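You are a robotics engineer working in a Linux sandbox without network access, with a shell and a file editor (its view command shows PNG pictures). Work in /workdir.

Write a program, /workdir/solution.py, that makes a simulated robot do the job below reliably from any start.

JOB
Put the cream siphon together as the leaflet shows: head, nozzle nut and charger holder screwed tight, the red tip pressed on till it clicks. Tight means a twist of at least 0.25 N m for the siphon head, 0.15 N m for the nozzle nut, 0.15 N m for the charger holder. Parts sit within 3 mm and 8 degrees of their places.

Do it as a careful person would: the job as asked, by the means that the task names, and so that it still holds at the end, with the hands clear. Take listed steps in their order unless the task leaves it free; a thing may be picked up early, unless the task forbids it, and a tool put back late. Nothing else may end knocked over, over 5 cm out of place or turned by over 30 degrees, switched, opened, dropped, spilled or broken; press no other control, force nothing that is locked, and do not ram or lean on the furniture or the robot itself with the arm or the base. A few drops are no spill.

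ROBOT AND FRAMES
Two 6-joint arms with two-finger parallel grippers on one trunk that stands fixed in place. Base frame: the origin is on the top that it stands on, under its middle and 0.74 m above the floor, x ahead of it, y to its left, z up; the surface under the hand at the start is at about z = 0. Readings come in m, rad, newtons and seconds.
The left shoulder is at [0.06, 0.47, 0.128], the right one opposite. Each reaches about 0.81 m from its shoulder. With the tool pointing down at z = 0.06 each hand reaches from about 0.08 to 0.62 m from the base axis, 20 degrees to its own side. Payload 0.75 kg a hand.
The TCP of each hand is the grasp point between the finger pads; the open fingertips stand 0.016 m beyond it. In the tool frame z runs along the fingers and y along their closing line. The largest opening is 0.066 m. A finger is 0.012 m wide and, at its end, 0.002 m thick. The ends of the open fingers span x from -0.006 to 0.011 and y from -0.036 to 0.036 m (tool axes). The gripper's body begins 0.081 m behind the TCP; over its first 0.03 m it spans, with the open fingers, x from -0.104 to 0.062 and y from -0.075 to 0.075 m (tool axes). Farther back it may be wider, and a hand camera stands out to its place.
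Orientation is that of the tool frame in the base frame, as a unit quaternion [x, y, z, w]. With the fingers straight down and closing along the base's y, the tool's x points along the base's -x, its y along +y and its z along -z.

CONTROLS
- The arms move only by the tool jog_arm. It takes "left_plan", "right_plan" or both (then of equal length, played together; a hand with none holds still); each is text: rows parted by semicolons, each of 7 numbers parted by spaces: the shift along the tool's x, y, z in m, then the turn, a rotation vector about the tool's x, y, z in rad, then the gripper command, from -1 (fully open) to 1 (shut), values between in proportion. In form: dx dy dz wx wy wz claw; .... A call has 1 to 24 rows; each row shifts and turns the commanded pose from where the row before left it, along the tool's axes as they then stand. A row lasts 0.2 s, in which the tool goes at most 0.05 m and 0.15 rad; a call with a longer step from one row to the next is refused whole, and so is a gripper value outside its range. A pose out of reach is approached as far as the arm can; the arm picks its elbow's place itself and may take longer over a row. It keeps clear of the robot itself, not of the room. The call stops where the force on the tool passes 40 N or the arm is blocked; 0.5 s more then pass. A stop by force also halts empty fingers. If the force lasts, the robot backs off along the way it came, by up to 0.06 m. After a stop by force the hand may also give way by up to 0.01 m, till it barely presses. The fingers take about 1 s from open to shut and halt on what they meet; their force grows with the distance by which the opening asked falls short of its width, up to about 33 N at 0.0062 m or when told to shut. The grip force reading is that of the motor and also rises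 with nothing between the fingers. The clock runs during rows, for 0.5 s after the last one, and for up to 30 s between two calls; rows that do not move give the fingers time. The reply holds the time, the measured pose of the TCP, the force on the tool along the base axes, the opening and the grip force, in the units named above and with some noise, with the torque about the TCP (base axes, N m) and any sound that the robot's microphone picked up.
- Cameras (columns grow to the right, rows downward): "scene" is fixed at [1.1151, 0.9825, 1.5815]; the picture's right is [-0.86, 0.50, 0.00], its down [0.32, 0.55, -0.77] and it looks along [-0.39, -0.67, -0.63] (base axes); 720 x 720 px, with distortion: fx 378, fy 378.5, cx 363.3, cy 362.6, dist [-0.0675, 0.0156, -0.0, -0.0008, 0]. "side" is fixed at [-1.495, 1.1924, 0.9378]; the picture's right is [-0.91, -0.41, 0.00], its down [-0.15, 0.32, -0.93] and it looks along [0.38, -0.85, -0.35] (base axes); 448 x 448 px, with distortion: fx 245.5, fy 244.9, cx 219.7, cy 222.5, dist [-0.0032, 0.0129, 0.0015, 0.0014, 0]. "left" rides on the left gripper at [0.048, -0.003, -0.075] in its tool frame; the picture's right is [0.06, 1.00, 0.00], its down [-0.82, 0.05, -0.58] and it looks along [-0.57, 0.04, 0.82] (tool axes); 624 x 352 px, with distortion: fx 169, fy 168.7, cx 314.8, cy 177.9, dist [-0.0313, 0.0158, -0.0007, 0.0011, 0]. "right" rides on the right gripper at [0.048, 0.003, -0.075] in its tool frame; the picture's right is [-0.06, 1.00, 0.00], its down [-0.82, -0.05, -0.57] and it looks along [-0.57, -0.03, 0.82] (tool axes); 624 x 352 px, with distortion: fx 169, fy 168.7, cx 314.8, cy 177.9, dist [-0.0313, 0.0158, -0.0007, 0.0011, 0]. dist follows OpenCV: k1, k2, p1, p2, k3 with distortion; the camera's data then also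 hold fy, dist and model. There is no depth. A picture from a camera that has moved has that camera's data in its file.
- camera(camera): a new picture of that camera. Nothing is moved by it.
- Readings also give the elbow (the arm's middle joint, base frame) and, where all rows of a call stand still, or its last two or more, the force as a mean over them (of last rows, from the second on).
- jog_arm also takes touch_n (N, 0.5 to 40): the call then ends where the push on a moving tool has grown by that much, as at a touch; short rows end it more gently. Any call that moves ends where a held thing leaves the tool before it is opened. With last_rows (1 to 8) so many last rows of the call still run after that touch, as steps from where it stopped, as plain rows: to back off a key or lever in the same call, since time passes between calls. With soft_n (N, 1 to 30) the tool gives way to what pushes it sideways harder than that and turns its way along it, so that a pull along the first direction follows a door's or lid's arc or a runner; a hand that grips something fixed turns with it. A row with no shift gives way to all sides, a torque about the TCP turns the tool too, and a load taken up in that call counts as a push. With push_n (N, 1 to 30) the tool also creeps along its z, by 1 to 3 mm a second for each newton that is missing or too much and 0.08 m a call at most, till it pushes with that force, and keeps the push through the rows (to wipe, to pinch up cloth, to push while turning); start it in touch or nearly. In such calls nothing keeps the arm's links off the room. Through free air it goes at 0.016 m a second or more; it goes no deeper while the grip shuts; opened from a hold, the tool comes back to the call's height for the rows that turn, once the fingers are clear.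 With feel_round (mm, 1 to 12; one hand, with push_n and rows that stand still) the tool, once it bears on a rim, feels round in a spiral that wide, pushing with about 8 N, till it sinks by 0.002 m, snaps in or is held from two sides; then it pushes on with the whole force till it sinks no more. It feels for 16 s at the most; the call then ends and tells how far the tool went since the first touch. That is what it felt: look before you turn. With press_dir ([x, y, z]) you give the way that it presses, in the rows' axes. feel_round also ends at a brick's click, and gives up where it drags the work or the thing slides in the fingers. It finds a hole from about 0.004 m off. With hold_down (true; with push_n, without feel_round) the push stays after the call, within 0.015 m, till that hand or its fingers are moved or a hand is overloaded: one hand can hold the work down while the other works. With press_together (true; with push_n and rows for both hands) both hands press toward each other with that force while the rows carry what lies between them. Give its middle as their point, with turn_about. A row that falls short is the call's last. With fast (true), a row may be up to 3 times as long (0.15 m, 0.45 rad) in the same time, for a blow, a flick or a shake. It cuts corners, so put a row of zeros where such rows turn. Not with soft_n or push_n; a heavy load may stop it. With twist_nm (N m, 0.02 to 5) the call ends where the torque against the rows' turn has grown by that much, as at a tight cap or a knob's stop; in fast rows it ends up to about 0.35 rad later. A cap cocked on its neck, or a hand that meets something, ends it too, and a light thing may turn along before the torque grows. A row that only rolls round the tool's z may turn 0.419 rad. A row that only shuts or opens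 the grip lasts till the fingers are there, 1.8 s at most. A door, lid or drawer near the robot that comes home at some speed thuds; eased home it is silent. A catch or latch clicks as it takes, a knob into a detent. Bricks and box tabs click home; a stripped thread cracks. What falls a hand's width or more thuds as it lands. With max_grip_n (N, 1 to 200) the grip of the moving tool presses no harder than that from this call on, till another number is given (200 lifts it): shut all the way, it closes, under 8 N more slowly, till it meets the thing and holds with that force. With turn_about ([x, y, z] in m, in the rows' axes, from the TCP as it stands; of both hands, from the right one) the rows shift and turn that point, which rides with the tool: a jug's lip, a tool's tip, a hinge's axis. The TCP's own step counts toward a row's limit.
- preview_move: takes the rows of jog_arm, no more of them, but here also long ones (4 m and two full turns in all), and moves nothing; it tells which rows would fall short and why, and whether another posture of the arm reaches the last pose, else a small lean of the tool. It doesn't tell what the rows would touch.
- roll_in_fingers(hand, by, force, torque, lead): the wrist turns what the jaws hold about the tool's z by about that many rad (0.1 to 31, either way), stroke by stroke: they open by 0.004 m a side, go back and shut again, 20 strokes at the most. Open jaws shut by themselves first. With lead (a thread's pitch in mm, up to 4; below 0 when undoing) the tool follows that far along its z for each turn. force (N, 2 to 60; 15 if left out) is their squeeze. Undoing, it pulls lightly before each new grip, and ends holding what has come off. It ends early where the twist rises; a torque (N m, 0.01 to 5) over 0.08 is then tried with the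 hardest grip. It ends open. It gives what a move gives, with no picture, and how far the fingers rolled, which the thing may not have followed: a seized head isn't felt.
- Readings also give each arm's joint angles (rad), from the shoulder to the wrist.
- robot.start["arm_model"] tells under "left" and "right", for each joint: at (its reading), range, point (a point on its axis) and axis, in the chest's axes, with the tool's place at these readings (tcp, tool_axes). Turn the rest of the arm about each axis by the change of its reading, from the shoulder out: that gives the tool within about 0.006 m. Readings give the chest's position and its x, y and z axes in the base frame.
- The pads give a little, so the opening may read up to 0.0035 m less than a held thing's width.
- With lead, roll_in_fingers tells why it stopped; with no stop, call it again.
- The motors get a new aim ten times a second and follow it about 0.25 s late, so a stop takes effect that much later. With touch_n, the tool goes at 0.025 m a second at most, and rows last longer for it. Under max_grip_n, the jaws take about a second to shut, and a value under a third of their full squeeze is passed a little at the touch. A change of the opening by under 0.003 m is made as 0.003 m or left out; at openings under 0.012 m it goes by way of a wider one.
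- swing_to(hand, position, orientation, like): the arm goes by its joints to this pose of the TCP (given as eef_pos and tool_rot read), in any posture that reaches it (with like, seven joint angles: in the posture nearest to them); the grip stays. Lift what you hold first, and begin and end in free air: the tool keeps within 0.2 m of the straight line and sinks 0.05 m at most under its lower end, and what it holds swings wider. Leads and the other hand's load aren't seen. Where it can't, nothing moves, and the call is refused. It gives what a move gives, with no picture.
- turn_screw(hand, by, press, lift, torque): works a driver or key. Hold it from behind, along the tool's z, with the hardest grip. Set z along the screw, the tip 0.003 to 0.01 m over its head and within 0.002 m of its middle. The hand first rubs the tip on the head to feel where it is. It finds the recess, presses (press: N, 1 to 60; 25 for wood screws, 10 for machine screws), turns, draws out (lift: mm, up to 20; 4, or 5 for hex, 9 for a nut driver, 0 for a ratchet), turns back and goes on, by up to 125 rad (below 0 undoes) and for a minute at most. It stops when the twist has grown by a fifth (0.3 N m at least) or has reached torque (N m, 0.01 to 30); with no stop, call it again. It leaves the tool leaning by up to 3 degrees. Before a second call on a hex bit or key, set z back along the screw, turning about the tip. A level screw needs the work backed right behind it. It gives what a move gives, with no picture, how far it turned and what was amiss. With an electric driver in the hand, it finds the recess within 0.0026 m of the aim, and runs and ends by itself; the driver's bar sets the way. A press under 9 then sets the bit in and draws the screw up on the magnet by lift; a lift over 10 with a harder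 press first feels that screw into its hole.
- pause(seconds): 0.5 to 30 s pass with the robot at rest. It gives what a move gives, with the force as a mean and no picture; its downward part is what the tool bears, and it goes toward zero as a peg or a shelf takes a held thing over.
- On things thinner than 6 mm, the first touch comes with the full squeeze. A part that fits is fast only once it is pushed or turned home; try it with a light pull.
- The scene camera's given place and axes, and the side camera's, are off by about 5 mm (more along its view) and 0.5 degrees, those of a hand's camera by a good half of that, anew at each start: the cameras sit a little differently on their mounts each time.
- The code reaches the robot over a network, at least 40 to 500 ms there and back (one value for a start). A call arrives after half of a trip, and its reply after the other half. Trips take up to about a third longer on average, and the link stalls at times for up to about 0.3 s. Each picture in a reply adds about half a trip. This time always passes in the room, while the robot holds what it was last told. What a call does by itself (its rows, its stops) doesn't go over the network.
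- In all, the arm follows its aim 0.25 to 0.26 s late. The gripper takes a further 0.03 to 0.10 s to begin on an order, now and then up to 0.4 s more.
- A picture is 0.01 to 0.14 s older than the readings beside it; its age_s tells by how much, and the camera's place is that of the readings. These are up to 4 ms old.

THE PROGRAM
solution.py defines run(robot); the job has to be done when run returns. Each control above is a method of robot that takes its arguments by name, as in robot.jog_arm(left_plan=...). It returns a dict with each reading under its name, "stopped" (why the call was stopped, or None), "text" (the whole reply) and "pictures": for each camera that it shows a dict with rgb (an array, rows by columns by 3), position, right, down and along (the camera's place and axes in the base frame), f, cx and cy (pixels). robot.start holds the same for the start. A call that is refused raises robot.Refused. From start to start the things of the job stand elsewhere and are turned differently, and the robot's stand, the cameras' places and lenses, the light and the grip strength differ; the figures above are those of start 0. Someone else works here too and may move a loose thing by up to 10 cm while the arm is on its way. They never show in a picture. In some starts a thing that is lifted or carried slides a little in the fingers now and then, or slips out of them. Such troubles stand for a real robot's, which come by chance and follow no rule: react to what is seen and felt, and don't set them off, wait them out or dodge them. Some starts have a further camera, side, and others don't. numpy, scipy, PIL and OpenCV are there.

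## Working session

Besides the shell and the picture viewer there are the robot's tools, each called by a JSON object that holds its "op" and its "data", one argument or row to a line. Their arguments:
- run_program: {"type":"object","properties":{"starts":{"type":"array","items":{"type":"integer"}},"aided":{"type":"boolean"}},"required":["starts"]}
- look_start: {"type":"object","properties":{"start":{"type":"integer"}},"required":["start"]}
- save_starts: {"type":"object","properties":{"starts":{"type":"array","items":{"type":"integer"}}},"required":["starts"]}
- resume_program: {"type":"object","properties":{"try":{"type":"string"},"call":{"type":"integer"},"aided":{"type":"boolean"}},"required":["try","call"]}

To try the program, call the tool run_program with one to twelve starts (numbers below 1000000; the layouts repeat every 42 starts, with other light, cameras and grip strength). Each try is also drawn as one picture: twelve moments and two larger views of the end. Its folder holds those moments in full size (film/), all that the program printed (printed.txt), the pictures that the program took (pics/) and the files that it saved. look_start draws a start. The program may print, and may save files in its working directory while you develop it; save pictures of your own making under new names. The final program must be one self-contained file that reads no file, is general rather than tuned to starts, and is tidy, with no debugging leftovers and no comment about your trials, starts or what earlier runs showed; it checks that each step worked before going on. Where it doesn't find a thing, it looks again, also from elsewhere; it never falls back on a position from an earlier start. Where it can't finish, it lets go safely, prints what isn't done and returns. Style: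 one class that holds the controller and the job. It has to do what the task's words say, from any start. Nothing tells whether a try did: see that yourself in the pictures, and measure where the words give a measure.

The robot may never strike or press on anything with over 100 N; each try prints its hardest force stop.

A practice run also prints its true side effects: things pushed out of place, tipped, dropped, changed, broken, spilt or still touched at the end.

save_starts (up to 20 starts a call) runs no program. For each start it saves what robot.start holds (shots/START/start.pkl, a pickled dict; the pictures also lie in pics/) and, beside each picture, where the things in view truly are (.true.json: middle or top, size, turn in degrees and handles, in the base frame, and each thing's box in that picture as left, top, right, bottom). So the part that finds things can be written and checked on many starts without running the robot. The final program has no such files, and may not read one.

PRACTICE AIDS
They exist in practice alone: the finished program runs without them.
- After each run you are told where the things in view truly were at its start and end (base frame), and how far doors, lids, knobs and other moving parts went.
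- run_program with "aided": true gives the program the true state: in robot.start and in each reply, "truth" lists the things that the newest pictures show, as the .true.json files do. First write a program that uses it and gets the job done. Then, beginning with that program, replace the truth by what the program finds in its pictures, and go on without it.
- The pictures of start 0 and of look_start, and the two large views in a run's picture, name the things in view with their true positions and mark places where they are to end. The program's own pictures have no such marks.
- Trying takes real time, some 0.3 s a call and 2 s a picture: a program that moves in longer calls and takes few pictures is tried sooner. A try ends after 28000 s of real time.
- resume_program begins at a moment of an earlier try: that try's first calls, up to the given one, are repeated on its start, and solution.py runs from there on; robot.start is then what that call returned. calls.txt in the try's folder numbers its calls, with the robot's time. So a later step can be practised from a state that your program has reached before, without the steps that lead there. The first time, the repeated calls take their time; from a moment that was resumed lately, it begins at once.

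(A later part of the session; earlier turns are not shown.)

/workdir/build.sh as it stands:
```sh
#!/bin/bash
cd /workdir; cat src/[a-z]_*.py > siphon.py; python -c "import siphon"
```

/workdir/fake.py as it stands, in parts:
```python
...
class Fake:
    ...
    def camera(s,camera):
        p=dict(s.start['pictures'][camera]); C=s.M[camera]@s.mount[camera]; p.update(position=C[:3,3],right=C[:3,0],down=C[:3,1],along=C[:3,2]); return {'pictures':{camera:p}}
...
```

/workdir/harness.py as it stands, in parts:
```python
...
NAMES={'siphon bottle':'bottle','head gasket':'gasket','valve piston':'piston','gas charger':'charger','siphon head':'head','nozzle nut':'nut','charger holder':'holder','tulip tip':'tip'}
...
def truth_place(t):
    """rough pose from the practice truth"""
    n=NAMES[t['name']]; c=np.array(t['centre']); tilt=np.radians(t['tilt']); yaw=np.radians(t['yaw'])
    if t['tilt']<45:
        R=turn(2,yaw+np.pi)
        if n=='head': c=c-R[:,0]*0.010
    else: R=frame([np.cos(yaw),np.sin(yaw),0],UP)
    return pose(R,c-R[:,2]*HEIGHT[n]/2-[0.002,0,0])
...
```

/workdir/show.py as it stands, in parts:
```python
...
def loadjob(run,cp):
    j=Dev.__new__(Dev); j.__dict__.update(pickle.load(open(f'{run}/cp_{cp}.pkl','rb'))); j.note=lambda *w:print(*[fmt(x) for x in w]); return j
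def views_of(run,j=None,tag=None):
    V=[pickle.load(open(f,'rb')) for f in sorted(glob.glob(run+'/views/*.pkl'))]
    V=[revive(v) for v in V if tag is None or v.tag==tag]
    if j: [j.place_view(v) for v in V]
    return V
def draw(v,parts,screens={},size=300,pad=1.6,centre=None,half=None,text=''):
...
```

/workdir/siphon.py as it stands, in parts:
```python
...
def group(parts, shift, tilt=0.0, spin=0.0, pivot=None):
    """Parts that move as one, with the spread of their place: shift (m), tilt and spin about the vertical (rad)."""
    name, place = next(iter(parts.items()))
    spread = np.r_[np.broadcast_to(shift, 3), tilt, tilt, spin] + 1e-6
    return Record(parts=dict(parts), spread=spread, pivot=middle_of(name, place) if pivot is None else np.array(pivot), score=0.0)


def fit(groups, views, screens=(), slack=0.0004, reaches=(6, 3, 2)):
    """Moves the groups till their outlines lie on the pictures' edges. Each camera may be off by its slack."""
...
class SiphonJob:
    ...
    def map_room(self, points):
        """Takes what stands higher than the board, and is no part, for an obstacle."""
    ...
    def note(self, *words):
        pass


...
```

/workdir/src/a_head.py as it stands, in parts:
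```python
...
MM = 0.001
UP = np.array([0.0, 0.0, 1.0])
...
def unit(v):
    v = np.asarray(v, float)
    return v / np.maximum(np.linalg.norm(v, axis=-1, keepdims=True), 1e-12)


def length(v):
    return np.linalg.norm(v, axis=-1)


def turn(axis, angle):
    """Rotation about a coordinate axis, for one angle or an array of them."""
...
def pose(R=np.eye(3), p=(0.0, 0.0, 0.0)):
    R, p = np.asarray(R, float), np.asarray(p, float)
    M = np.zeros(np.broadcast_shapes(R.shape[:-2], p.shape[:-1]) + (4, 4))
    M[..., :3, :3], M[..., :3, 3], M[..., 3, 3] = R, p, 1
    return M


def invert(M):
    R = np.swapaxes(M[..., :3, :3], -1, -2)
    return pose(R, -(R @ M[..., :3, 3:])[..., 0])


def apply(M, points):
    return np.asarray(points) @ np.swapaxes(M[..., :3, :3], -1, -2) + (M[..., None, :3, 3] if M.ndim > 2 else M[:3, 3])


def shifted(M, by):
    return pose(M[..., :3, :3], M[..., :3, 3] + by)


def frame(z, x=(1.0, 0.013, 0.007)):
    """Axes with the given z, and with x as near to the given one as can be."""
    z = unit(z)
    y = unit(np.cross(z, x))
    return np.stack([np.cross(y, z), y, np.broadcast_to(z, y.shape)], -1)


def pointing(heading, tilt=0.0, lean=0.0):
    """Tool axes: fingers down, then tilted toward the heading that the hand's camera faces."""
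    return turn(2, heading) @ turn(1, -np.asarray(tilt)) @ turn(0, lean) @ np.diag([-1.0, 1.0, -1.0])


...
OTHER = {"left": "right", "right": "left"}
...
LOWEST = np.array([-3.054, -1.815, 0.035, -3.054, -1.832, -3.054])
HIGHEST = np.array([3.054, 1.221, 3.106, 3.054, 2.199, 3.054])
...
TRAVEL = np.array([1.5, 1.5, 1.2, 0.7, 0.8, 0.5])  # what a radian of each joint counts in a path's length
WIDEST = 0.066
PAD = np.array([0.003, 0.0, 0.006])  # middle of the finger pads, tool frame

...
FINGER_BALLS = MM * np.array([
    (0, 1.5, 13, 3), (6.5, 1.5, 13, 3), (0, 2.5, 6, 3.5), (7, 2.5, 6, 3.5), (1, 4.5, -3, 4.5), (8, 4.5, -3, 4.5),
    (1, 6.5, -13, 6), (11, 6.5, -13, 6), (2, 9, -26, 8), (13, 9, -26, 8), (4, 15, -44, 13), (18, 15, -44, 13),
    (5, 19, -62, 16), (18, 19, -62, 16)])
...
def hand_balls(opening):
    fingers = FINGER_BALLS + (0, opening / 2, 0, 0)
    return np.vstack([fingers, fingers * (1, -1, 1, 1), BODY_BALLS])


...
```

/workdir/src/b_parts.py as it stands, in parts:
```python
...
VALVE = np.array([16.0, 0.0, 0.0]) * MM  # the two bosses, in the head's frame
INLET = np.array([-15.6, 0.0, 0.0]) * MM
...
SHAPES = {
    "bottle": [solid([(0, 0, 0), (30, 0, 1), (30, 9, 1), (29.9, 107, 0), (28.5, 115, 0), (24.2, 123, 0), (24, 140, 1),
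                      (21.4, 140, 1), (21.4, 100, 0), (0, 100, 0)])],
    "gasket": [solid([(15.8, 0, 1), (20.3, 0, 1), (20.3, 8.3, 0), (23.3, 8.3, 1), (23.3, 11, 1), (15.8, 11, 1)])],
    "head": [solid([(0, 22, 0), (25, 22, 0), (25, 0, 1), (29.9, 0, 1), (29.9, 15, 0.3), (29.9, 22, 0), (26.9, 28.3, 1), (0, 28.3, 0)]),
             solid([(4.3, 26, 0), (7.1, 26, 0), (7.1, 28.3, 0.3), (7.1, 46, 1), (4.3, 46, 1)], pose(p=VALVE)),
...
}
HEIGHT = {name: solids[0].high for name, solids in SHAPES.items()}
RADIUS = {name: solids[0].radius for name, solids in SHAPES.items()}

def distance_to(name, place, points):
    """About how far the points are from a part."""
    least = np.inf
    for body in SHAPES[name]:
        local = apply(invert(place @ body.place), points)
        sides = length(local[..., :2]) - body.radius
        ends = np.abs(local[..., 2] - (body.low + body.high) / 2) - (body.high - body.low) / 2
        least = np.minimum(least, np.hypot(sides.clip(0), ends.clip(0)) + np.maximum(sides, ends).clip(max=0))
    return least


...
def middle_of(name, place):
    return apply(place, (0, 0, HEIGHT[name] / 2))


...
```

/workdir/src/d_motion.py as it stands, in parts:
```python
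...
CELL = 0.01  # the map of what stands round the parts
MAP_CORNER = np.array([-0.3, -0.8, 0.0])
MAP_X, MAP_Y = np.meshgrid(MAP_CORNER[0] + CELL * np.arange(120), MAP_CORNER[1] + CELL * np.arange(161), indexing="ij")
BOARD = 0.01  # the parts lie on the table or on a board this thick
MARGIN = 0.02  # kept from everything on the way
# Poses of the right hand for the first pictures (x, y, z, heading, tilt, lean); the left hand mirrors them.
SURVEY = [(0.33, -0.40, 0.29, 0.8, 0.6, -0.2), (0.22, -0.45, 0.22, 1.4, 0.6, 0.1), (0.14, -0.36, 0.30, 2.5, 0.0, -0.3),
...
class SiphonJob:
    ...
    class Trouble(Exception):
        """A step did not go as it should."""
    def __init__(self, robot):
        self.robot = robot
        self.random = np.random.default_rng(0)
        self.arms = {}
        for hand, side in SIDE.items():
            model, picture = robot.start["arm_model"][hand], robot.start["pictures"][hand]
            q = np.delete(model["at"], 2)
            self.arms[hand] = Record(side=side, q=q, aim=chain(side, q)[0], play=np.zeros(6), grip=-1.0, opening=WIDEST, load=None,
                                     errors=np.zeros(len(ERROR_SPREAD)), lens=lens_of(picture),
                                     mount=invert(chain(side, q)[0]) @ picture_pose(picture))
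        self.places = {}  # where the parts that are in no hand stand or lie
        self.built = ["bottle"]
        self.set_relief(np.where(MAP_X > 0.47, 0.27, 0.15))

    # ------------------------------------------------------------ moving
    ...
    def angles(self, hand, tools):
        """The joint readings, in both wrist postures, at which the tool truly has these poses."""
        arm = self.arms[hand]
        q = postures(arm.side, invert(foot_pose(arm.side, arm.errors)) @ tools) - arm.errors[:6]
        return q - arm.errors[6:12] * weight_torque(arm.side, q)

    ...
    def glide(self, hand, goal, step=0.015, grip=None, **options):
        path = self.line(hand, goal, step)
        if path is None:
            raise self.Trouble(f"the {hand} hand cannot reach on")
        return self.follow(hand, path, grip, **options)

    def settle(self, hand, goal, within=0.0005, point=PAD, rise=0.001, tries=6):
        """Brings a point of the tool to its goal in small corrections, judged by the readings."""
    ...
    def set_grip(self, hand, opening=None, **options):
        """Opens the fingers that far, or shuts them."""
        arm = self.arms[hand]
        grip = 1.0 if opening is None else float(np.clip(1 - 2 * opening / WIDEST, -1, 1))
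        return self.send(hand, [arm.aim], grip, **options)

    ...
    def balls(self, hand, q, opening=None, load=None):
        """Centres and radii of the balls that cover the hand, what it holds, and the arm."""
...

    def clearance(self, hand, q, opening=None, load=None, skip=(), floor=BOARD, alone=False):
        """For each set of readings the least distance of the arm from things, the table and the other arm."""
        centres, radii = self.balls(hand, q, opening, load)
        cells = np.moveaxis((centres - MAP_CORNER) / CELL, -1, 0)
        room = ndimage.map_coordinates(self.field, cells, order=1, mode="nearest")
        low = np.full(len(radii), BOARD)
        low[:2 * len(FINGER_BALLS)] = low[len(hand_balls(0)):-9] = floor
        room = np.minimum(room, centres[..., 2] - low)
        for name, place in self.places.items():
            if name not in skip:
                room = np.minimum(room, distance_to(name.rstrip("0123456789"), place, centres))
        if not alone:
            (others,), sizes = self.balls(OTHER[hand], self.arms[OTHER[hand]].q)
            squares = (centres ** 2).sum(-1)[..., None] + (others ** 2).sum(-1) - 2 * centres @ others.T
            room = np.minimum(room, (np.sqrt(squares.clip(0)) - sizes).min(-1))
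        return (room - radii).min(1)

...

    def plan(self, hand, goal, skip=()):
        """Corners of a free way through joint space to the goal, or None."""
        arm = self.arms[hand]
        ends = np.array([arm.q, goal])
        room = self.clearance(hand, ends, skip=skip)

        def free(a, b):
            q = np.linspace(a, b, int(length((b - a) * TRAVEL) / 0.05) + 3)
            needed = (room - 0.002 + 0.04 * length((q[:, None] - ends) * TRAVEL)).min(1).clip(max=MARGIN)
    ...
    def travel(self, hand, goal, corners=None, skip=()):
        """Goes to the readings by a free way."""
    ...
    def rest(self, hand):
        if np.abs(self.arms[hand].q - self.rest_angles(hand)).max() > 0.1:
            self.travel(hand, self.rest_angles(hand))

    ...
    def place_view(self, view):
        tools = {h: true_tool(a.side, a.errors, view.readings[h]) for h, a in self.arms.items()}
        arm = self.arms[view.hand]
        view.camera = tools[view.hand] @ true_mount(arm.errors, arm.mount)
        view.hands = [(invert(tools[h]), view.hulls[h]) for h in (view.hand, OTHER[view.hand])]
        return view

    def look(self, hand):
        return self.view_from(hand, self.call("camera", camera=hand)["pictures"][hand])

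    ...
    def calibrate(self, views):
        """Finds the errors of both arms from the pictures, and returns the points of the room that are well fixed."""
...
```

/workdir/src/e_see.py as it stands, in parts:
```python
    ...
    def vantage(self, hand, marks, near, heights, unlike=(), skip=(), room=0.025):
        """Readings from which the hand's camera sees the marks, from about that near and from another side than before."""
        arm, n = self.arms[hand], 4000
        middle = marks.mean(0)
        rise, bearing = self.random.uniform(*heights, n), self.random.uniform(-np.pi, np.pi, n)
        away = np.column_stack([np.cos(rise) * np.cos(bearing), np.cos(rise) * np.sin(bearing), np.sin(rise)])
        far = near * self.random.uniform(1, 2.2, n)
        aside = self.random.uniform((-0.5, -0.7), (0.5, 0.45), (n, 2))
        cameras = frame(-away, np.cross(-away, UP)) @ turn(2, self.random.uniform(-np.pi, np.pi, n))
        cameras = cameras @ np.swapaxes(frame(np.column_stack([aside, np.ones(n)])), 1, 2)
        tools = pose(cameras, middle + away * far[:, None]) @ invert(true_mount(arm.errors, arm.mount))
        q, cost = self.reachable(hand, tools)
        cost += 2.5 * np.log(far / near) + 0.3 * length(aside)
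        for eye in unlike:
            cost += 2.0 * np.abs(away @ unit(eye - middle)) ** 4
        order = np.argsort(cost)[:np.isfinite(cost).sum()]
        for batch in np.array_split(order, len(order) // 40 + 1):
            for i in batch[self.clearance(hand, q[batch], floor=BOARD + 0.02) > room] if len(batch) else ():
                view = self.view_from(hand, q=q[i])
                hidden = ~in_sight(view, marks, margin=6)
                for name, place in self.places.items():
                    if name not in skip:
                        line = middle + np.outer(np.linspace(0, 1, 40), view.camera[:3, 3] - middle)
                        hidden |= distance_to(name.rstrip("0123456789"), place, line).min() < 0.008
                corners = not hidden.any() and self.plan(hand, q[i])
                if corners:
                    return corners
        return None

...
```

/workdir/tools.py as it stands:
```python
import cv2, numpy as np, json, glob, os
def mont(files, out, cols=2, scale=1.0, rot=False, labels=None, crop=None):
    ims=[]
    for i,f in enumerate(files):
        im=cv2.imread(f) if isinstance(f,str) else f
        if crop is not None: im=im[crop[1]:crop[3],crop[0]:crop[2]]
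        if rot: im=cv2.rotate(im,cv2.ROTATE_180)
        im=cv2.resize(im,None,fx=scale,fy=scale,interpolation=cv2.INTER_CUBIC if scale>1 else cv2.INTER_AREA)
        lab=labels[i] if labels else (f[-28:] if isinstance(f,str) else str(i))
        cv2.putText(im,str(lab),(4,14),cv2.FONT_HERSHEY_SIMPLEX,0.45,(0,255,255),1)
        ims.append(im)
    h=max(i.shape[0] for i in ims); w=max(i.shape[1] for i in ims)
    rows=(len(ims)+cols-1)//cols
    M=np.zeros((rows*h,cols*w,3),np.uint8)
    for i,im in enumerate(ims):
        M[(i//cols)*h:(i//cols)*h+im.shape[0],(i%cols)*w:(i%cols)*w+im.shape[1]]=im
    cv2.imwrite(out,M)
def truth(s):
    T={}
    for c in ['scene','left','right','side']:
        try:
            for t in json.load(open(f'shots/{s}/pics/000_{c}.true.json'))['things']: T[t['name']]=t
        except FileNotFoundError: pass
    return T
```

```bash
cd /workdir && python - <<'E'
import re
s=open('src/d_motion.py').read()
old=s[s.index("    def clearance(self"):s.index("    def plan(self")]
new='''    def past_board(self, points):
        """How far the points lie outside the board's edge; negative over the board."""
        sides = np.abs(apply(invert(self.board), points)[..., :2]) - BOARD_SIZE / 2
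        return length(sides.clip(0)) + sides.max(-1).clip(max=0)

    def clearance(self, hand, q, opening=None, load=None, skip=(), sink=0.0, alone=False):
        """For each set of readings the least distance of the arm from things, the table and the other arm.

        For the fingers and their load, the table and the board count as lower by the sink."""
        centres, radii = self.balls(hand, q, opening, load)
        cells = np.moveaxis((centres - MAP_CORNER) / CELL, -1, 0)
        z = centres[..., 2].copy()
        z[:, :2 * len(FINGER_BALLS)] += sink
        z[:, len(hand_balls(0)):-9] += sink
        room = np.minimum(z, np.hypot(self.past_board(centres).clip(0), (z - BOARD).clip(0)))
        room = np.minimum(room, ndimage.map_coordinates(self.field, cells, order=1, mode="nearest"))
        for name, place in self.places.items():
            if name not in skip:
                room = np.minimum(room, distance_to(name, place, centres))
        if not alone:
            (others,), sizes = self.balls(OTHER[hand], self.arms[OTHER[hand]].q)
            squares = (centres ** 2).sum(-1)[..., None] + (others ** 2).sum(-1) - 2 * centres @ others.T
            room = np.minimum(room, (np.sqrt(squares.clip(0)) - sizes).min(-1))
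        return (room - radii).min(1)

    def reachable(self, hand, ways, spare=0.1):
        """Readings for each way (tool poses in a row) in its easier wrist posture, and its cost; infinite where there is none."""
        arm = self.arms[hand]
        q = np.swapaxes(self.angles(hand, ways), 1, 2)
        fine = ((q > LOWEST + spare) & (q < HIGHEST - spare)).all(-1) & (q[..., 2] > 0.55) & (np.abs(q[..., 4]) > 0.25)
        fine &= (np.abs(q[..., 3]) < 2.0) & (np.abs(q[..., 0] - 1) < 1.7) & (np.abs(q - q[:, :, :1]).max(-1) < 1.2)
        strain = 3 * (1.0 - q[..., 2]).clip(0) + 0.3 * q[..., 3] ** 2 + 2 * (0.6 - np.abs(q[..., 4])).clip(0)
        cost = np.where(fine, 0.1 * length((q - arm.q) * TRAVEL) + strain, np.inf).max(-1)
        return q[np.arange(len(q)), cost.argmin(-1)], cost.min(-1)

    def rank(self, hand, ways, opening, skip, load=None, alone=True):
        """Readings and costs of the ways, with narrow places counted in."""
        q, cost = self.reachable(hand, ways)
        fine = np.isfinite(cost)
        if fine.any():
            room = self.clearance(hand, q[fine].reshape(-1, 6), opening, load, skip, 0.005, alone).reshape(fine.sum(), -1)
            cost[fine] += np.where(room.min(1) > 0, (0.012 / (room.clip(0) + 0.002)).mean(1), np.inf)
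        return q, cost

'''
s=s.replace(old,new)
s=s.replace('''BOARD = 0.01  # the parts lie on the table or on a board this thick
''','''BOARD, BOARD_SIZE = 0.01, np.array([0.5, 0.28])  # the parts lie on the table or on a board this thick and large
''')
s=s.replace('''        self.built = ["bottle"]
''','''        self.built = ["bottle"]
        self.board = np.eye(4)
''')
open('src/d_motion.py','w').write(s)
s=open('src/e_see.py').read()
s=s.replace('name.rstrip("0123456789")','name').replace("self.reachable(hand, tools)","self.reachable(hand, tools[:, None])\n        q = q[:, 0]").replace("floor=BOARD + 0.02","sink=-0.02")
open('src/e_see.py','w').write(s)
s=open('src/b_parts.py').read()
s=s.replace('''HEIGHT = {name''','''SHAPES["other nest"] = SHAPES["nest"]
HEIGHT = {name''')
open('src/b_parts.py','w').write(s)
E
cat > src/f_hands.py <<'E'
    # ------------------------------------------------------------ taking and giving

    def grasps(self, name, headings, tilts, height=None, depth=None, across=PAD[0]):
        """Tool poses in the part's frame, with the fingers to both sides of its axis."""
        grip = GRIPS[name]
        R = pointing(headings, tilts)
        return pose(R, UP * (height or grip.height) - R @ np.array([across, 0, FINGERTIP - (depth or grip.depth)]))

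    def seat(self, name):
        """The frame at the mouth that the part goes into or over."""
        base, point, _ = SEATS[name]
        return pose(self.upright(), apply(self.places[base], point))

    def upright(self):
        return frame(self.places["bottle"][:3, 2], self.places.get("head", np.eye(4))[:3, 0])

    def set_down_ways(self, hand, name, grasp, mouth, depth):
        """The readings and costs with which the held part can go down at the mouth, for all headings."""
        spins = pose(turn(2, np.linspace(-np.pi, np.pi, 72, endpoint=False)))
        levels = pose(p=np.outer([HOVER, 0, -depth], UP))
        ways = mouth @ levels @ spins[:, None] @ grasp
        ways = np.concatenate([ways, ways[:, -1:] @ pose(p=(0, 0, -0.03))], 1)
        return self.rank(hand, ways, GRIPS[name].width + 0.008, skip=[name])

    def choose_grasp(self, name, mouth, depth):
        """The hand, and the grasp in the part's frame, with which the part is best taken and brought to the mouth."""
        place, grip = self.places[name], GRIPS[name]
        up = place[2, :3]
        if up[2] > 0.6:
            headings, tilts = np.linspace(-np.pi, np.pi, 48, endpoint=False), np.linspace(-0.2, grip.tilt, 6)
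        else:
            headings, tilts = np.arctan2(-up[1], -up[0]) + np.add.outer([0, np.pi], [-0.15, 0, 0.15]).ravel(), np.linspace(0.95, 1.95, 6)
            tilts = np.r_[tilts, -tilts]
        if name == "head":
            headings = headings[np.abs(np.cos(headings)) > 0.75]
        best = (np.inf,)
        for hand in self.arms:
            for tilt in tilts:
                grasps = self.grasps(name, headings, tilt)
                ways = place @ grasps[:, None] @ pose(p=np.outer([-APPROACH, -APPROACH / 2, 0], UP))
                ways = np.concatenate([ways, shifted(ways[:, -1:], LIFT * UP)], 1)
                q, cost = self.rank(hand, ways, min(WIDEST, grip.width + 2 * GAP), skip=[name])
                cost += 4 * np.abs(ways[:, 0, 2, 1]) + 0.5 * (1 + ways[:, 0, 2, 2]) + 1.5 * (tilt < -0.5) + grip.level * abs(tilt)
                i = cost.argmin()
                if cost[i] < best[0]:
                    total = cost[i] + self.set_down_ways(hand, name, grasps[i], mouth, depth)[1].min()
                    if total < best[0]:
                        best = (total, hand, grasps[i], q[i, 0], tilt)
        if len(best) == 1:
            raise self.Trouble(f"no hand can take the {name} and bring it to its place")
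        self.note("grasp", name, best[1], "cost", best[0], "tilt", best[4], best[3].round(2))
        return best[1:4]

    def regrasp(self, name, grasp, tool):
        """The pose of the tool for this grasp, with the round part's frame turned to suit the tool's heading."""
        place = self.places[name]
        side = place[:3, :3].T @ tool[:3, 1]
        return place @ pose(turn(2, np.arctan2(side[1], side[0]) - np.arctan2(grasp[1, 1], grasp[0, 1]))) @ grasp

    def refit(self, name, views, shift=0.003, tilt=0.03, slack=0.0004):
        """Fits a part anew near its known place; tells how well it fits."""
        place = self.places[name]
        lying = abs(place[2, 2]) < 0.6
        found, = fit([group({name: place}, (shift, shift, min(shift, 0.001)), tilt, 0.1 if lying or name == "head" else 0)], views,
                     self.screens(name), slack)
        self.note("refit", name, found.score, (middle_of(name, found.parts[name]) - middle_of(name, place)) * 1000)
        self.places[name] = found.parts[name]
        return found.score

    def screens(self, name):
        """The parts that may hide this one."""
        middle = middle_of(name, self.places[name])
        return {other: place for other, place in self.places.items() if other != name and distance_to(other, place, middle) < 0.12}

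    def take(self, name, mouth, depth):
        """Takes a loose part up, and returns the hand that holds it."""
        grip = GRIPS[name]
        hand, grasp, q = self.choose_grasp(name, mouth, depth)
        arm = self.arms[hand]
        self.rest(OTHER[hand])
        self.set_grip(hand, grip.width + 2 * GAP, max_grip_n=200)
        self.travel(hand, q)
        for back in (0.6 * APPROACH, 0):
            self.refit(name, [self.look(hand)], 0.002, 0.01, slack=0)
            goal = self.regrasp(name, grasp, self.tool(hand)) @ pose(p=(0, 0, -back))
            self.glide(hand, goal, 0.006)
            self.settle(hand, goal, 0.0007)
        place = invert(self.tool(hand)) @ self.places[name]
        self.set_grip(hand, max_grip_n=grip.force)
        self.note("width", arm.opening)
        arm.load = Record(name=name, place=centred(place, grip.height))
        del self.places[name]
        self.glide(hand, shifted(self.tool(hand), LIFT * UP), 0.006)
        return hand

    def sight(self, hand, views, target):
        """Fits the held part and the parts of the target to pictures of both hands."""
        load = self.arms[hand].load
        tool = self.tool(hand)
        held = group({load.name: tool @ load.place}, 0.0015, 0.05, 0.05 * (load.name == "head"), apply(tool, PAD))
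        fixed = group({name: self.places[name] for name in target}, 0.002, 0.01, 0.02 * ("head" in target))
        before = fixed.pivot, held.pivot
        fit([held, fixed], views, {name: self.places[name] for name in self.built if name not in target},
            [0.0 if view.hand == hand else 0.003 for view in views])
        self.note("sight", held.score, (held.pivot - before[1]) * 1000, fixed.score, (fixed.pivot - before[0]) * 1000)
        load.place = invert(tool) @ held.parts[load.name]
        move = fixed.parts[target[0]] @ invert(self.places[target[0]])
        for name in self.built:
            self.places[name] = move @ self.places[name]

    def over(self, hand, mouth, height):
        """The tool's pose that puts the held part in line with the mouth, its end that high over it."""
        load = self.arms[hand].load
        part = self.tool(hand) @ load.place
        return pose(frame(mouth[:3, 2], part[:3, 0]), apply(mouth, height * UP)) @ invert(load.place)

    def offset(self, hand, mouth):
        """Where the held part's end is in the frame of the mouth."""
        return (invert(mouth) @ self.tool(hand) @ self.arms[hand].load.place)[:3, 3]

    def bring(self, hand, mouth, depth):
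        load = self.arms[hand].load
        q, cost = self.set_down_ways(hand, load.name, invert(load.place), mouth, depth)
        if np.isinf(cost.min()):
            raise self.Trouble(f"the {load.name} cannot be brought to its place")
        self.note("bring", cost.min(), q[cost.argmin(), 0].round(2))
        self.travel(hand, q[cost.argmin(), 0])

    def lower(self, hand, mouth, height, within=0.0003):
        goal = self.over(hand, mouth, height)
        self.glide(hand, goal, 0.003)
        done = self.settle(hand, goal, within, self.arms[hand].load.place[:3, 3])
        self.note("lowered", height * 1000, done, self.offset(hand, mouth) * 1000)

    def let_go(self, hand, back=APPROACH):
        arm = self.arms[hand]
        self.places[arm.load.name] = self.tool(hand) @ arm.load.place
        arm.load = None
        self.set_grip(hand, arm.opening + 0.012)
        self.glide(hand, self.tool(hand) @ pose(p=(0, 0, -back)), 0.005)

E
python - <<'E'
s=open('/workdir/src/b_parts.py').read()
s=s.replace('''def distance_to(''','''def taken(height, depth, width, force, tilt, level):
    return Record(height=height * MM, depth=depth * MM, width=width * MM, force=force, tilt=tilt, level=level)


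# Where the pads meet each part's axis and how far that is from the fingertips, its width there (mm), the squeeze (N),
# how far the hand may tilt when the part stands (rad), and how much a tilt counts against the grasp.
GRIPS = {"bottle": taken(133, 7, 48, 200, 0.9, 0.3), "gasket": taken(9.6, 4.5, 46.6, 4, 0.6, 1.0), "head": taken(13, 8, 59.8, 200, 0.7, 0.5),
         "piston": taken(22, 3.5, 11.8, 15, 0.9, 0.0), "nut": taken(12, 8, 23, 20, 0.9, 0.0), "charger": taken(44, 7, 17.6, 20, 0.9, 0.0),
         "holder": taken(48, 9, 27, 20, 0.9, 0.0), "tip": taken(10, 5.5, 15.4, 12, 0.9, 0.0)}
# The part that each part goes on, the middle of the mouth there, and how far it goes down from the mouth by itself.
SEATS = {"gasket": ("bottle", 0.14 * UP, 0.004), "head": ("bottle", 0.1427 * UP, 0.012), "piston": ("head", VALVE + 0.046 * UP, 0.016),
         "nut": ("head", VALVE + 0.0545 * UP, 0.012), "charger": ("head", INLET + 0.0423 * UP, 0.011),
         "holder": ("head", INLET + 0.095 * UP, 0.055), "tip": ("nut", 0.034 * UP, 0.008)}


def centred(place, height):
    """The place of a part in the tool's frame once the pads have squared it up between them."""
    middle, axis = apply(place, height * UP) * (1, 0, 1), unit(place[:3, 2] * (1, 0, 1))
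    return pose(frame(axis, place[:3, 0]), middle - height * axis)


def distance_to(''',1)
open('/workdir/src/b_parts.py','w').write(s)
s=open('/workdir/src/a_head.py').read()
s=s.replace('''WIDEST = 0.066
''','''WIDEST, FINGERTIP = 0.066, 0.016
''')
open('/workdir/src/a_head.py','w').write(s)
s=open('/workdir/src/d_motion.py').read()
s=s.replace('''# Poses of the right hand''','''GAP = 0.008  # between an open finger and the part
APPROACH, LIFT, HOVER = 0.04, 0.035, 0.03  # the straight stretches to a grasp, up from it, and down to a mouth
# Poses of the right hand''')
open('/workdir/src/d_motion.py','w').write(s)
E
./build.sh; cat runs/007_start0/log.txt | tail -32; tail -5 runs/007_start0/calls.txt; python - <<'E'
import sys; sys.path.insert(0,'/workdir')
from show import *
j=loadjob('runs/007_start0','looked')
for t in j.truth.values(): print({k:v for k,v in t.items() if k!='box'})
E
```

```text
[47 94s cpu8] calibrated 198 0.2554 [30.  6. 12. 26. 53. 30.  0. 15. 35. 41. 49. 29.  4. 17. 50. 26. 32.  2. 10. 28. 55. 52.]
[47 94s cpu8] left [-4.2 -5.5 -4.8  8.6 21.5 10.9  0.  -0.   1.3 -0.1 -2.4  3.7  0.1 -0.   0.9 -1.3  4.6  0.   1.1  2.3  5.9 -2.4  0.8 -0.2]
[47 94s cpu8] right [ 18.8   6.6  -9.  -50.9   7.  -53.5   0.    0.2   1.7  -1.9  -3.6  -2.6  -0.1   0.   -0.9  -0.6  -4.6   0.    0.5   3.    0.1   0.7   3.7  -1.1]
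[47 94s cpu8] relief 59
[47 94s cpu8] CHECKPOINT survey 47
[49 104s cpu9] charger right [-0.066   0.0422  0.1189]
[52 113s cpu9] charger right [ 0.0692 -0.0209  0.1254]
[54 118s cpu9] charger right [-0.0073 -0.1364  0.0894]
[56 122s cpu9] nut right [-0.0221 -0.063   0.0991]
[59 131s cpu9] nut right [-0.0043  0.0561  0.1177]
[62 142s cpu9] nut right [ 0.0979 -0.0348  0.0935]
[64 145s cpu9] tip right [ 0.0567 -0.0007  0.1141]
[67 154s cpu9] tip right [-0.0639  0.0333  0.1109]
[69 158s cpu9] tip right [-0.0327 -0.0845  0.1199]
[71 162s cpu10] holder right [-0.0391 -0.0631  0.1319]
[73 168s cpu10] holder right [ 0.1116 -0.0201  0.1057]
[75 173s cpu10] holder right [-0.0775  0.1121  0.1584]
[79 186s cpu10] head left [-0.0216  0.0475  0.1175]
[81 192s cpu10] head left [-0.0197 -0.0949  0.1211]
[83 198s cpu10] head left [0.0267 0.0576 0.1035]
[85 203s cpu10] bottle left [-0.0483  0.1511  0.0916]
[87 209s cpu11] bottle left [-0.0954 -0.0566  0.1464]
[90 218s cpu11] bottle left [0.1207 0.076  0.1529]
[92 223s cpu11] piston left [ 0.0711 -0.0253  0.1158]
[95 233s cpu11] piston left [-0.0901 -0.0199  0.0976]
[98 241s cpu11] piston left [0.0472 0.0798 0.0752]
[101 249s cpu11] gasket left [-0.075  -0.0135  0.0988]
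[104 258s cpu11] gasket left [0.0571 0.0235 0.1161]
[107 268s cpu11] gasket left [-0.0311 -0.0599  0.0869]
[108 272s cpu11] CHECKPOINT looked 108
[108 272s cpu12] END wall 260.9
104 258.0 s camera
105 263.3 s jog_arm
106 268.0 s jog_arm
107 268.4 s camera
108 272.3 s jog_arm
{'name': 'siphon bottle', 'centre': [0.345, 0.006, 0.08], 'size': [0.06, 0.06, 0.14], 'yaw': 127.0, 'tilt': 0, 'foot_top_z': [0.01, 0.15]}
{'name': 'head gasket', 'centre': [0.459, 0.153, 0.016], 'size': [0.047, 0.047, 0.011], 'yaw': -120.0, 'tilt': 0, 'foot_top_z': [0.01, 0.021]}
{'name': 'valve piston', 'centre': [0.177, 0.066, 0.013], 'size': [0.012, 0.012, 0.026], 'yaw': 128.0, 'tilt': 0, 'foot_top_z': [0.0, 0.026]}
{'name': 'gas charger', 'centre': [0.367, -0.209, 0.042], 'size': [0.018, 0.017, 0.064], 'yaw': -59.0, 'tilt': 0, 'foot_top_z': [0.01, 0.074]}
{'name': 'siphon head', 'centre': [0.236, 0.008, 0.033], 'size': [0.08, 0.06, 0.046], 'yaw': -165.0, 'tilt': 0, 'foot_top_z': [0.01, 0.056]}
{'name': 'nozzle nut', 'centre': [0.209, -0.18, 0.021], 'size': [0.023, 0.023, 0.034], 'yaw': 154.0, 'tilt': 88, 'foot_top_z': [0.009, 0.033]}
{'name': 'charger holder', 'centre': [0.347, -0.091, 0.023], 'size': [0.027, 0.027, 0.073], 'yaw': -81.0, 'tilt': 89, 'foot_top_z': [0.006, 0.041]}
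{'name': 'tulip tip', 'centre': [0.166, -0.072, 0.019], 'size': [0.019, 0.019, 0.038], 'yaw': 175.0, 'tilt': 86, 'foot_top_z': [0.005, 0.032]}
{'name': 'siphon parts board', 'centre': [0.302, -0.035, 0.014], 'size': [0.5, 0.28, 0.027], 'yaw': -106.0, 'tilt': 0, 'foot_top_z': [0.0, 0.027]}
{'name': 'siphon leaflet', 'centre': [0.597, -0.032, 0.133], 'size': [0.42, 0.193, 0.265], 'yaw': -100.0, 'tilt': 0, 'foot_top_z': [0.0, 0.265]}
{'name': 'green staff t-shirt', 'centre': [0.458, 0.451, 0.04], 'corners': [[0.394, 0.576, 0.013], [0.343, 0.359, 0.021], [0.521, 0.317, 0.003], [0.522, 0.561, 0.058]], 'top_z': 0.13, 'own_corners': [[0.504, 0.334, 0.002], [0.343, 0.486, 0.002], [0.345, 0.468, 0.019], [0.51, 0.444, 0.001]], 'lies_open': 0.14, 'neck': [0.395, 0.518, 0.011]}
{'name': 'grinder leaflet', 'centre': [0.313, -0.228, -0.187], 'size': [0.42, 0.193, 0.265], 'yaw': -100.0, 'tilt': 0, 'foot_top_z': [-0.32, -0.055]}
{'name': 'hand grinder body', 'centre': [0.099, -0.232, -0.227], 'size': [0.126, 0.119, 0.166], 'yaw': -100.0, 'tilt': 0, 'foot_top_z': [-0.31, -0.144]}
{'name': 'copper hopper', 'centre': [0.137, -0.076, -0.284], 'size': [0.087, 0.087, 0.052], 'yaw': -100.0, 'tilt': 0, 'foot_top_z': [-0.31, -0.258]}
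{'name': 'ring burr', 'centre': [0.013, -0.03, -0.3], 'size': [0.044, 0.044, 0.02], 'yaw': -100.0, 'tilt': 0, 'foot_top_z': [-0.31, -0.29]}
{'name': 'grinder parts board', 'centre': [0.061, -0.226, -0.315], 'size': [0.5, 0.28, 0.01], 'yaw': -100.0, 'tilt': 0, 'foot_top_z': [-0.32, -0.31]}
{'name': 'coffee filter bag', 'centre': [0.811, 0.014, 0.168], 'size': [0.042, 0.04, 0.015], 'yaw': 92.0, 'tilt': 0, 'foot_top_z': [0.16, 0.175]}
{'name': 'label roll', 'centre': [0.85, 0.244, 0.189], 'size': [0.048, 0.048, 0.057], 'yaw': 80.0, 'tilt': 0, 'foot_top_z': [0.16, 0.217]}
{'name': 'grounds drawer', 'centre': [0.9, 0.119, 0.189], 'handles': [[0.964, 0.108, 0.196]], 'moves': 'slides', 'axis': [0.99, -0.17, 0.0], 'now': 0.0, 'shut_open': [0.0, 0.075]}
```

```bash
cd /workdir && cat >> harness.py <<'E'
def board_from_truth(j):
    t=j.truth['siphon parts board']; j.board=pose(turn(2,np.radians(t['yaw'])),[t['centre'][0]-0.002,t['centre'][1],0])
def fit_from_truth(j,name,U):
    tn=[a for a,b in NAMES.items() if b==name][0]; t=U[-1].truth[tn]; P=truth_place(t); c=middle_of(name,P)
    if name=='head': P=shifted(P,[0,0,t['foot_top_z'][0]-P[2,3]])
    lying=abs(P[2,2])<0.5; best=None
    for a in (np.arange(16)*np.pi/8 if lying else [0]):
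        if lying: R=frame([np.cos(a),np.sin(a),0],UP); P=pose(R,c-R[:,2]*HEIGHT[name]/2)
        g,=fit([group({name:P},0.004,0.05,0.2 if lying or name=='head' else 0)],U,slack=0.0004)
        if best is None or g.score>best.score: best=g
    return best,c
E
cat > t8.py <<'E'
from show import *
import sys
np.set_printoptions(precision=1)
ims=[]
for run in sys.argv[1:]:
    j=loadjob(run,'looked'); V=views_of(run); print(run)
    for a in j.arms.values(): a.errors=a.errors*0
    [j.place_view(v) for v in V]; j.note=lambda *w:0
    j.points=j.calibrate([v for v in V if v.tag=='survey']); [j.place_view(v) for v in V]; board_from_truth(j)
    for tn,n in NAMES.items():
        U=[v for v in V if v.tag==n]
        if not U or tn not in U[-1].truth: continue
        g,c=fit_from_truth(j,n,U); Q=g.parts[n]; s=''; j.places[n]=Q
        for v in U:
            g1,=fit([group({n:Q},0.002)],[v],slack=0,reaches=(3,2)); d=g1.parts[n][:3,3]-Q[:3,3]; u=unit(Q[:3,3]-v.camera[:3,3]); s+=' %.1f(%.2f)'%(length(d-u*(d@u))*1000,g1.score)
        print('%8s %s score %.2f'%(n,U[0].hand[0],g.score),(middle_of(n,Q)-c)*1000,'tilt %.1f'%np.degrees(np.arccos(Q[2,2])),s)
        if run==sys.argv[-1]: ims+=[draw(v,g.parts) for v in U]
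    j.map_room(j.points); del j.note
    pickle.dump(j.__dict__,open(run+'/cp_recal.pkl','wb'))
mont(ims,'v/a.png',cols=6,labels=['']*99)
E
python t8.py runs/007_start{3,2,1,0}
```

```text
runs/007_start3
  bottle r score 0.78 [ 2.5  2.4 -0. ] tilt 0.0  0.6(0.78) 0.6(0.75) 0.9(0.78)
  gasket l score 0.70 [1.2 1.3 0.6] tilt 0.7  0.9(0.66) 0.9(0.73) 0.8(0.72)
  piston r score 0.72 [ 2.6  0.4 -0.4] tilt 0.3  0.7(0.74) 0.9(0.70) 1.3(0.68)
 charger r score 0.82 [1.6 1.7 0.3] tilt 0.4  0.3(0.76) 0.2(0.80) 0.4(0.82)
    head l score 0.61 [ 0.9  1.8 -8.4] tilt 0.5  0.8(0.52) 0.8(0.64) 0.4(0.65)
     nut r score 0.39 [ 1.6  0.9 -1.8] tilt 92.3  0.4(0.29) 0.8(0.46) 0.6(0.39)
  holder r score 0.70 [ 1.   2.  -3.4] tilt 90.1  0.8(0.76) 0.4(0.44) 1.0(0.82)
     tip r score 0.80 [2.3 1.6 0. ] tilt 87.6  0.7(0.77) 0.8(0.79) 0.8(0.76)
runs/007_start2
  bottle r score 0.40 [ 4.7 -1.7  0.4] tilt 3.8  1.0(0.51) 1.4(0.43) 0.4(0.35)
  gasket r score 0.33 [ 1.  -0.3 -0.4] tilt 7.7  1.2(0.39) 1.5(0.21) 0.9(0.27)
  piston r score 0.20 [-0.1 -0.1 -1.7] tilt 3.0  0.5(0.23) 0.7(0.18) 0.4(0.17)
 charger r score 0.28 [ 2.5 -2.1 -0.5] tilt 0.3  0.7(0.17) 0.4(0.23) 1.8(0.50)
    head l score 0.20 [ 1.2 -0.5 -9.7] tilt 4.0  0.6(0.20) 0.5(0.26) 0.7(0.16)
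     nut r score 0.45 [ 3.1  0.7 -0.2] tilt 2.1  0.8(0.27) 0.8(0.59) 0.3(0.48)
  holder r score 0.53 [1.3 1.3 0.6] tilt 94.2  1.3(0.66) 0.5(0.56) 1.3(0.31)
     tip r score 0.39 [ 2.6 -2.1 -0.3] tilt 98.2  1.1(0.36) 0.4(0.40) 1.1(0.42)
runs/007_start1
  bottle l score 0.61 [4.9 1.3 2.6] tilt 0.9  1.0(0.66) 2.8(0.70) 0.9(0.70)
  gasket l score 0.26 [-0.9 -0.5  1.6] tilt 2.3  0.4(0.24) 0.5(0.24) 0.8(0.32)
  piston l score 0.43 [ 0.5  0.8 -1. ] tilt 1.6  0.7(0.75) 1.0(0.24) 0.4(0.20)
 charger r score 0.66 [ 4.4 -1.   5.1] tilt 0.9  0.5(0.72) 2.0(0.75) 0.7(0.82)
    head l score 0.33 [ 1.3  0.6 -9.2] tilt 0.6  0.5(0.24) 1.0(0.26) 0.8(0.54)
     nut r score 0.32 [ 1.5  0.3 -0.3] tilt 89.6  0.5(0.25) 0.6(0.22) 0.3(0.40)
  holder r score 0.62 [ 3.9 -0.9  1.2] tilt 90.9  0.8(0.83) 1.6(0.44) 2.6(0.61)
     tip l score 0.41 [-1.   0.6  0.8] tilt 93.2  0.8(0.42) 0.5(0.39) 0.4(0.42)
runs/007_start0
  bottle l score 0.77 [ 0.4 -1.   0.5] tilt 0.3  1.1(0.80) 0.8(0.78) 0.8(0.71)
  gasket l score 0.70 [0.1 0.7 0.1] tilt 0.9  0.3(0.69) 1.2(0.75) 0.8(0.67)
  piston l score 0.74 [-0.1 -2.   1.5] tilt 0.2  0.7(0.72) 1.0(0.66) 1.3(0.77)
 charger r score 0.81 [ 0.5 -0.9  0.8] tilt 0.1  0.6(0.86) 0.5(0.66) 0.2(0.84)
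    head l score 0.59 [ 0.2 -1.6 -7.9] tilt 0.6  0.5(0.58) 0.8(0.53) 0.3(0.63)
     nut r score 0.59 [ 0.2 -1.6 -0.6] tilt 88.2  0.9(0.62) 0.5(0.65) 0.6(0.47)
  holder r score 0.78 [-0.3 -1.4 -0.4] tilt 90.3  1.1(0.75) 0.7(0.86) 1.1(0.79)
     tip r score 0.59 [-0.7 -1.2  3.3] tilt 89.2  1.3(0.42) 0.4(0.62) 1.0(0.73)
```

```bash
cd /workdir && python t8.py runs/007_start2 >/dev/null; cp v/a.png v/b.png
```

```text
(no output)
```

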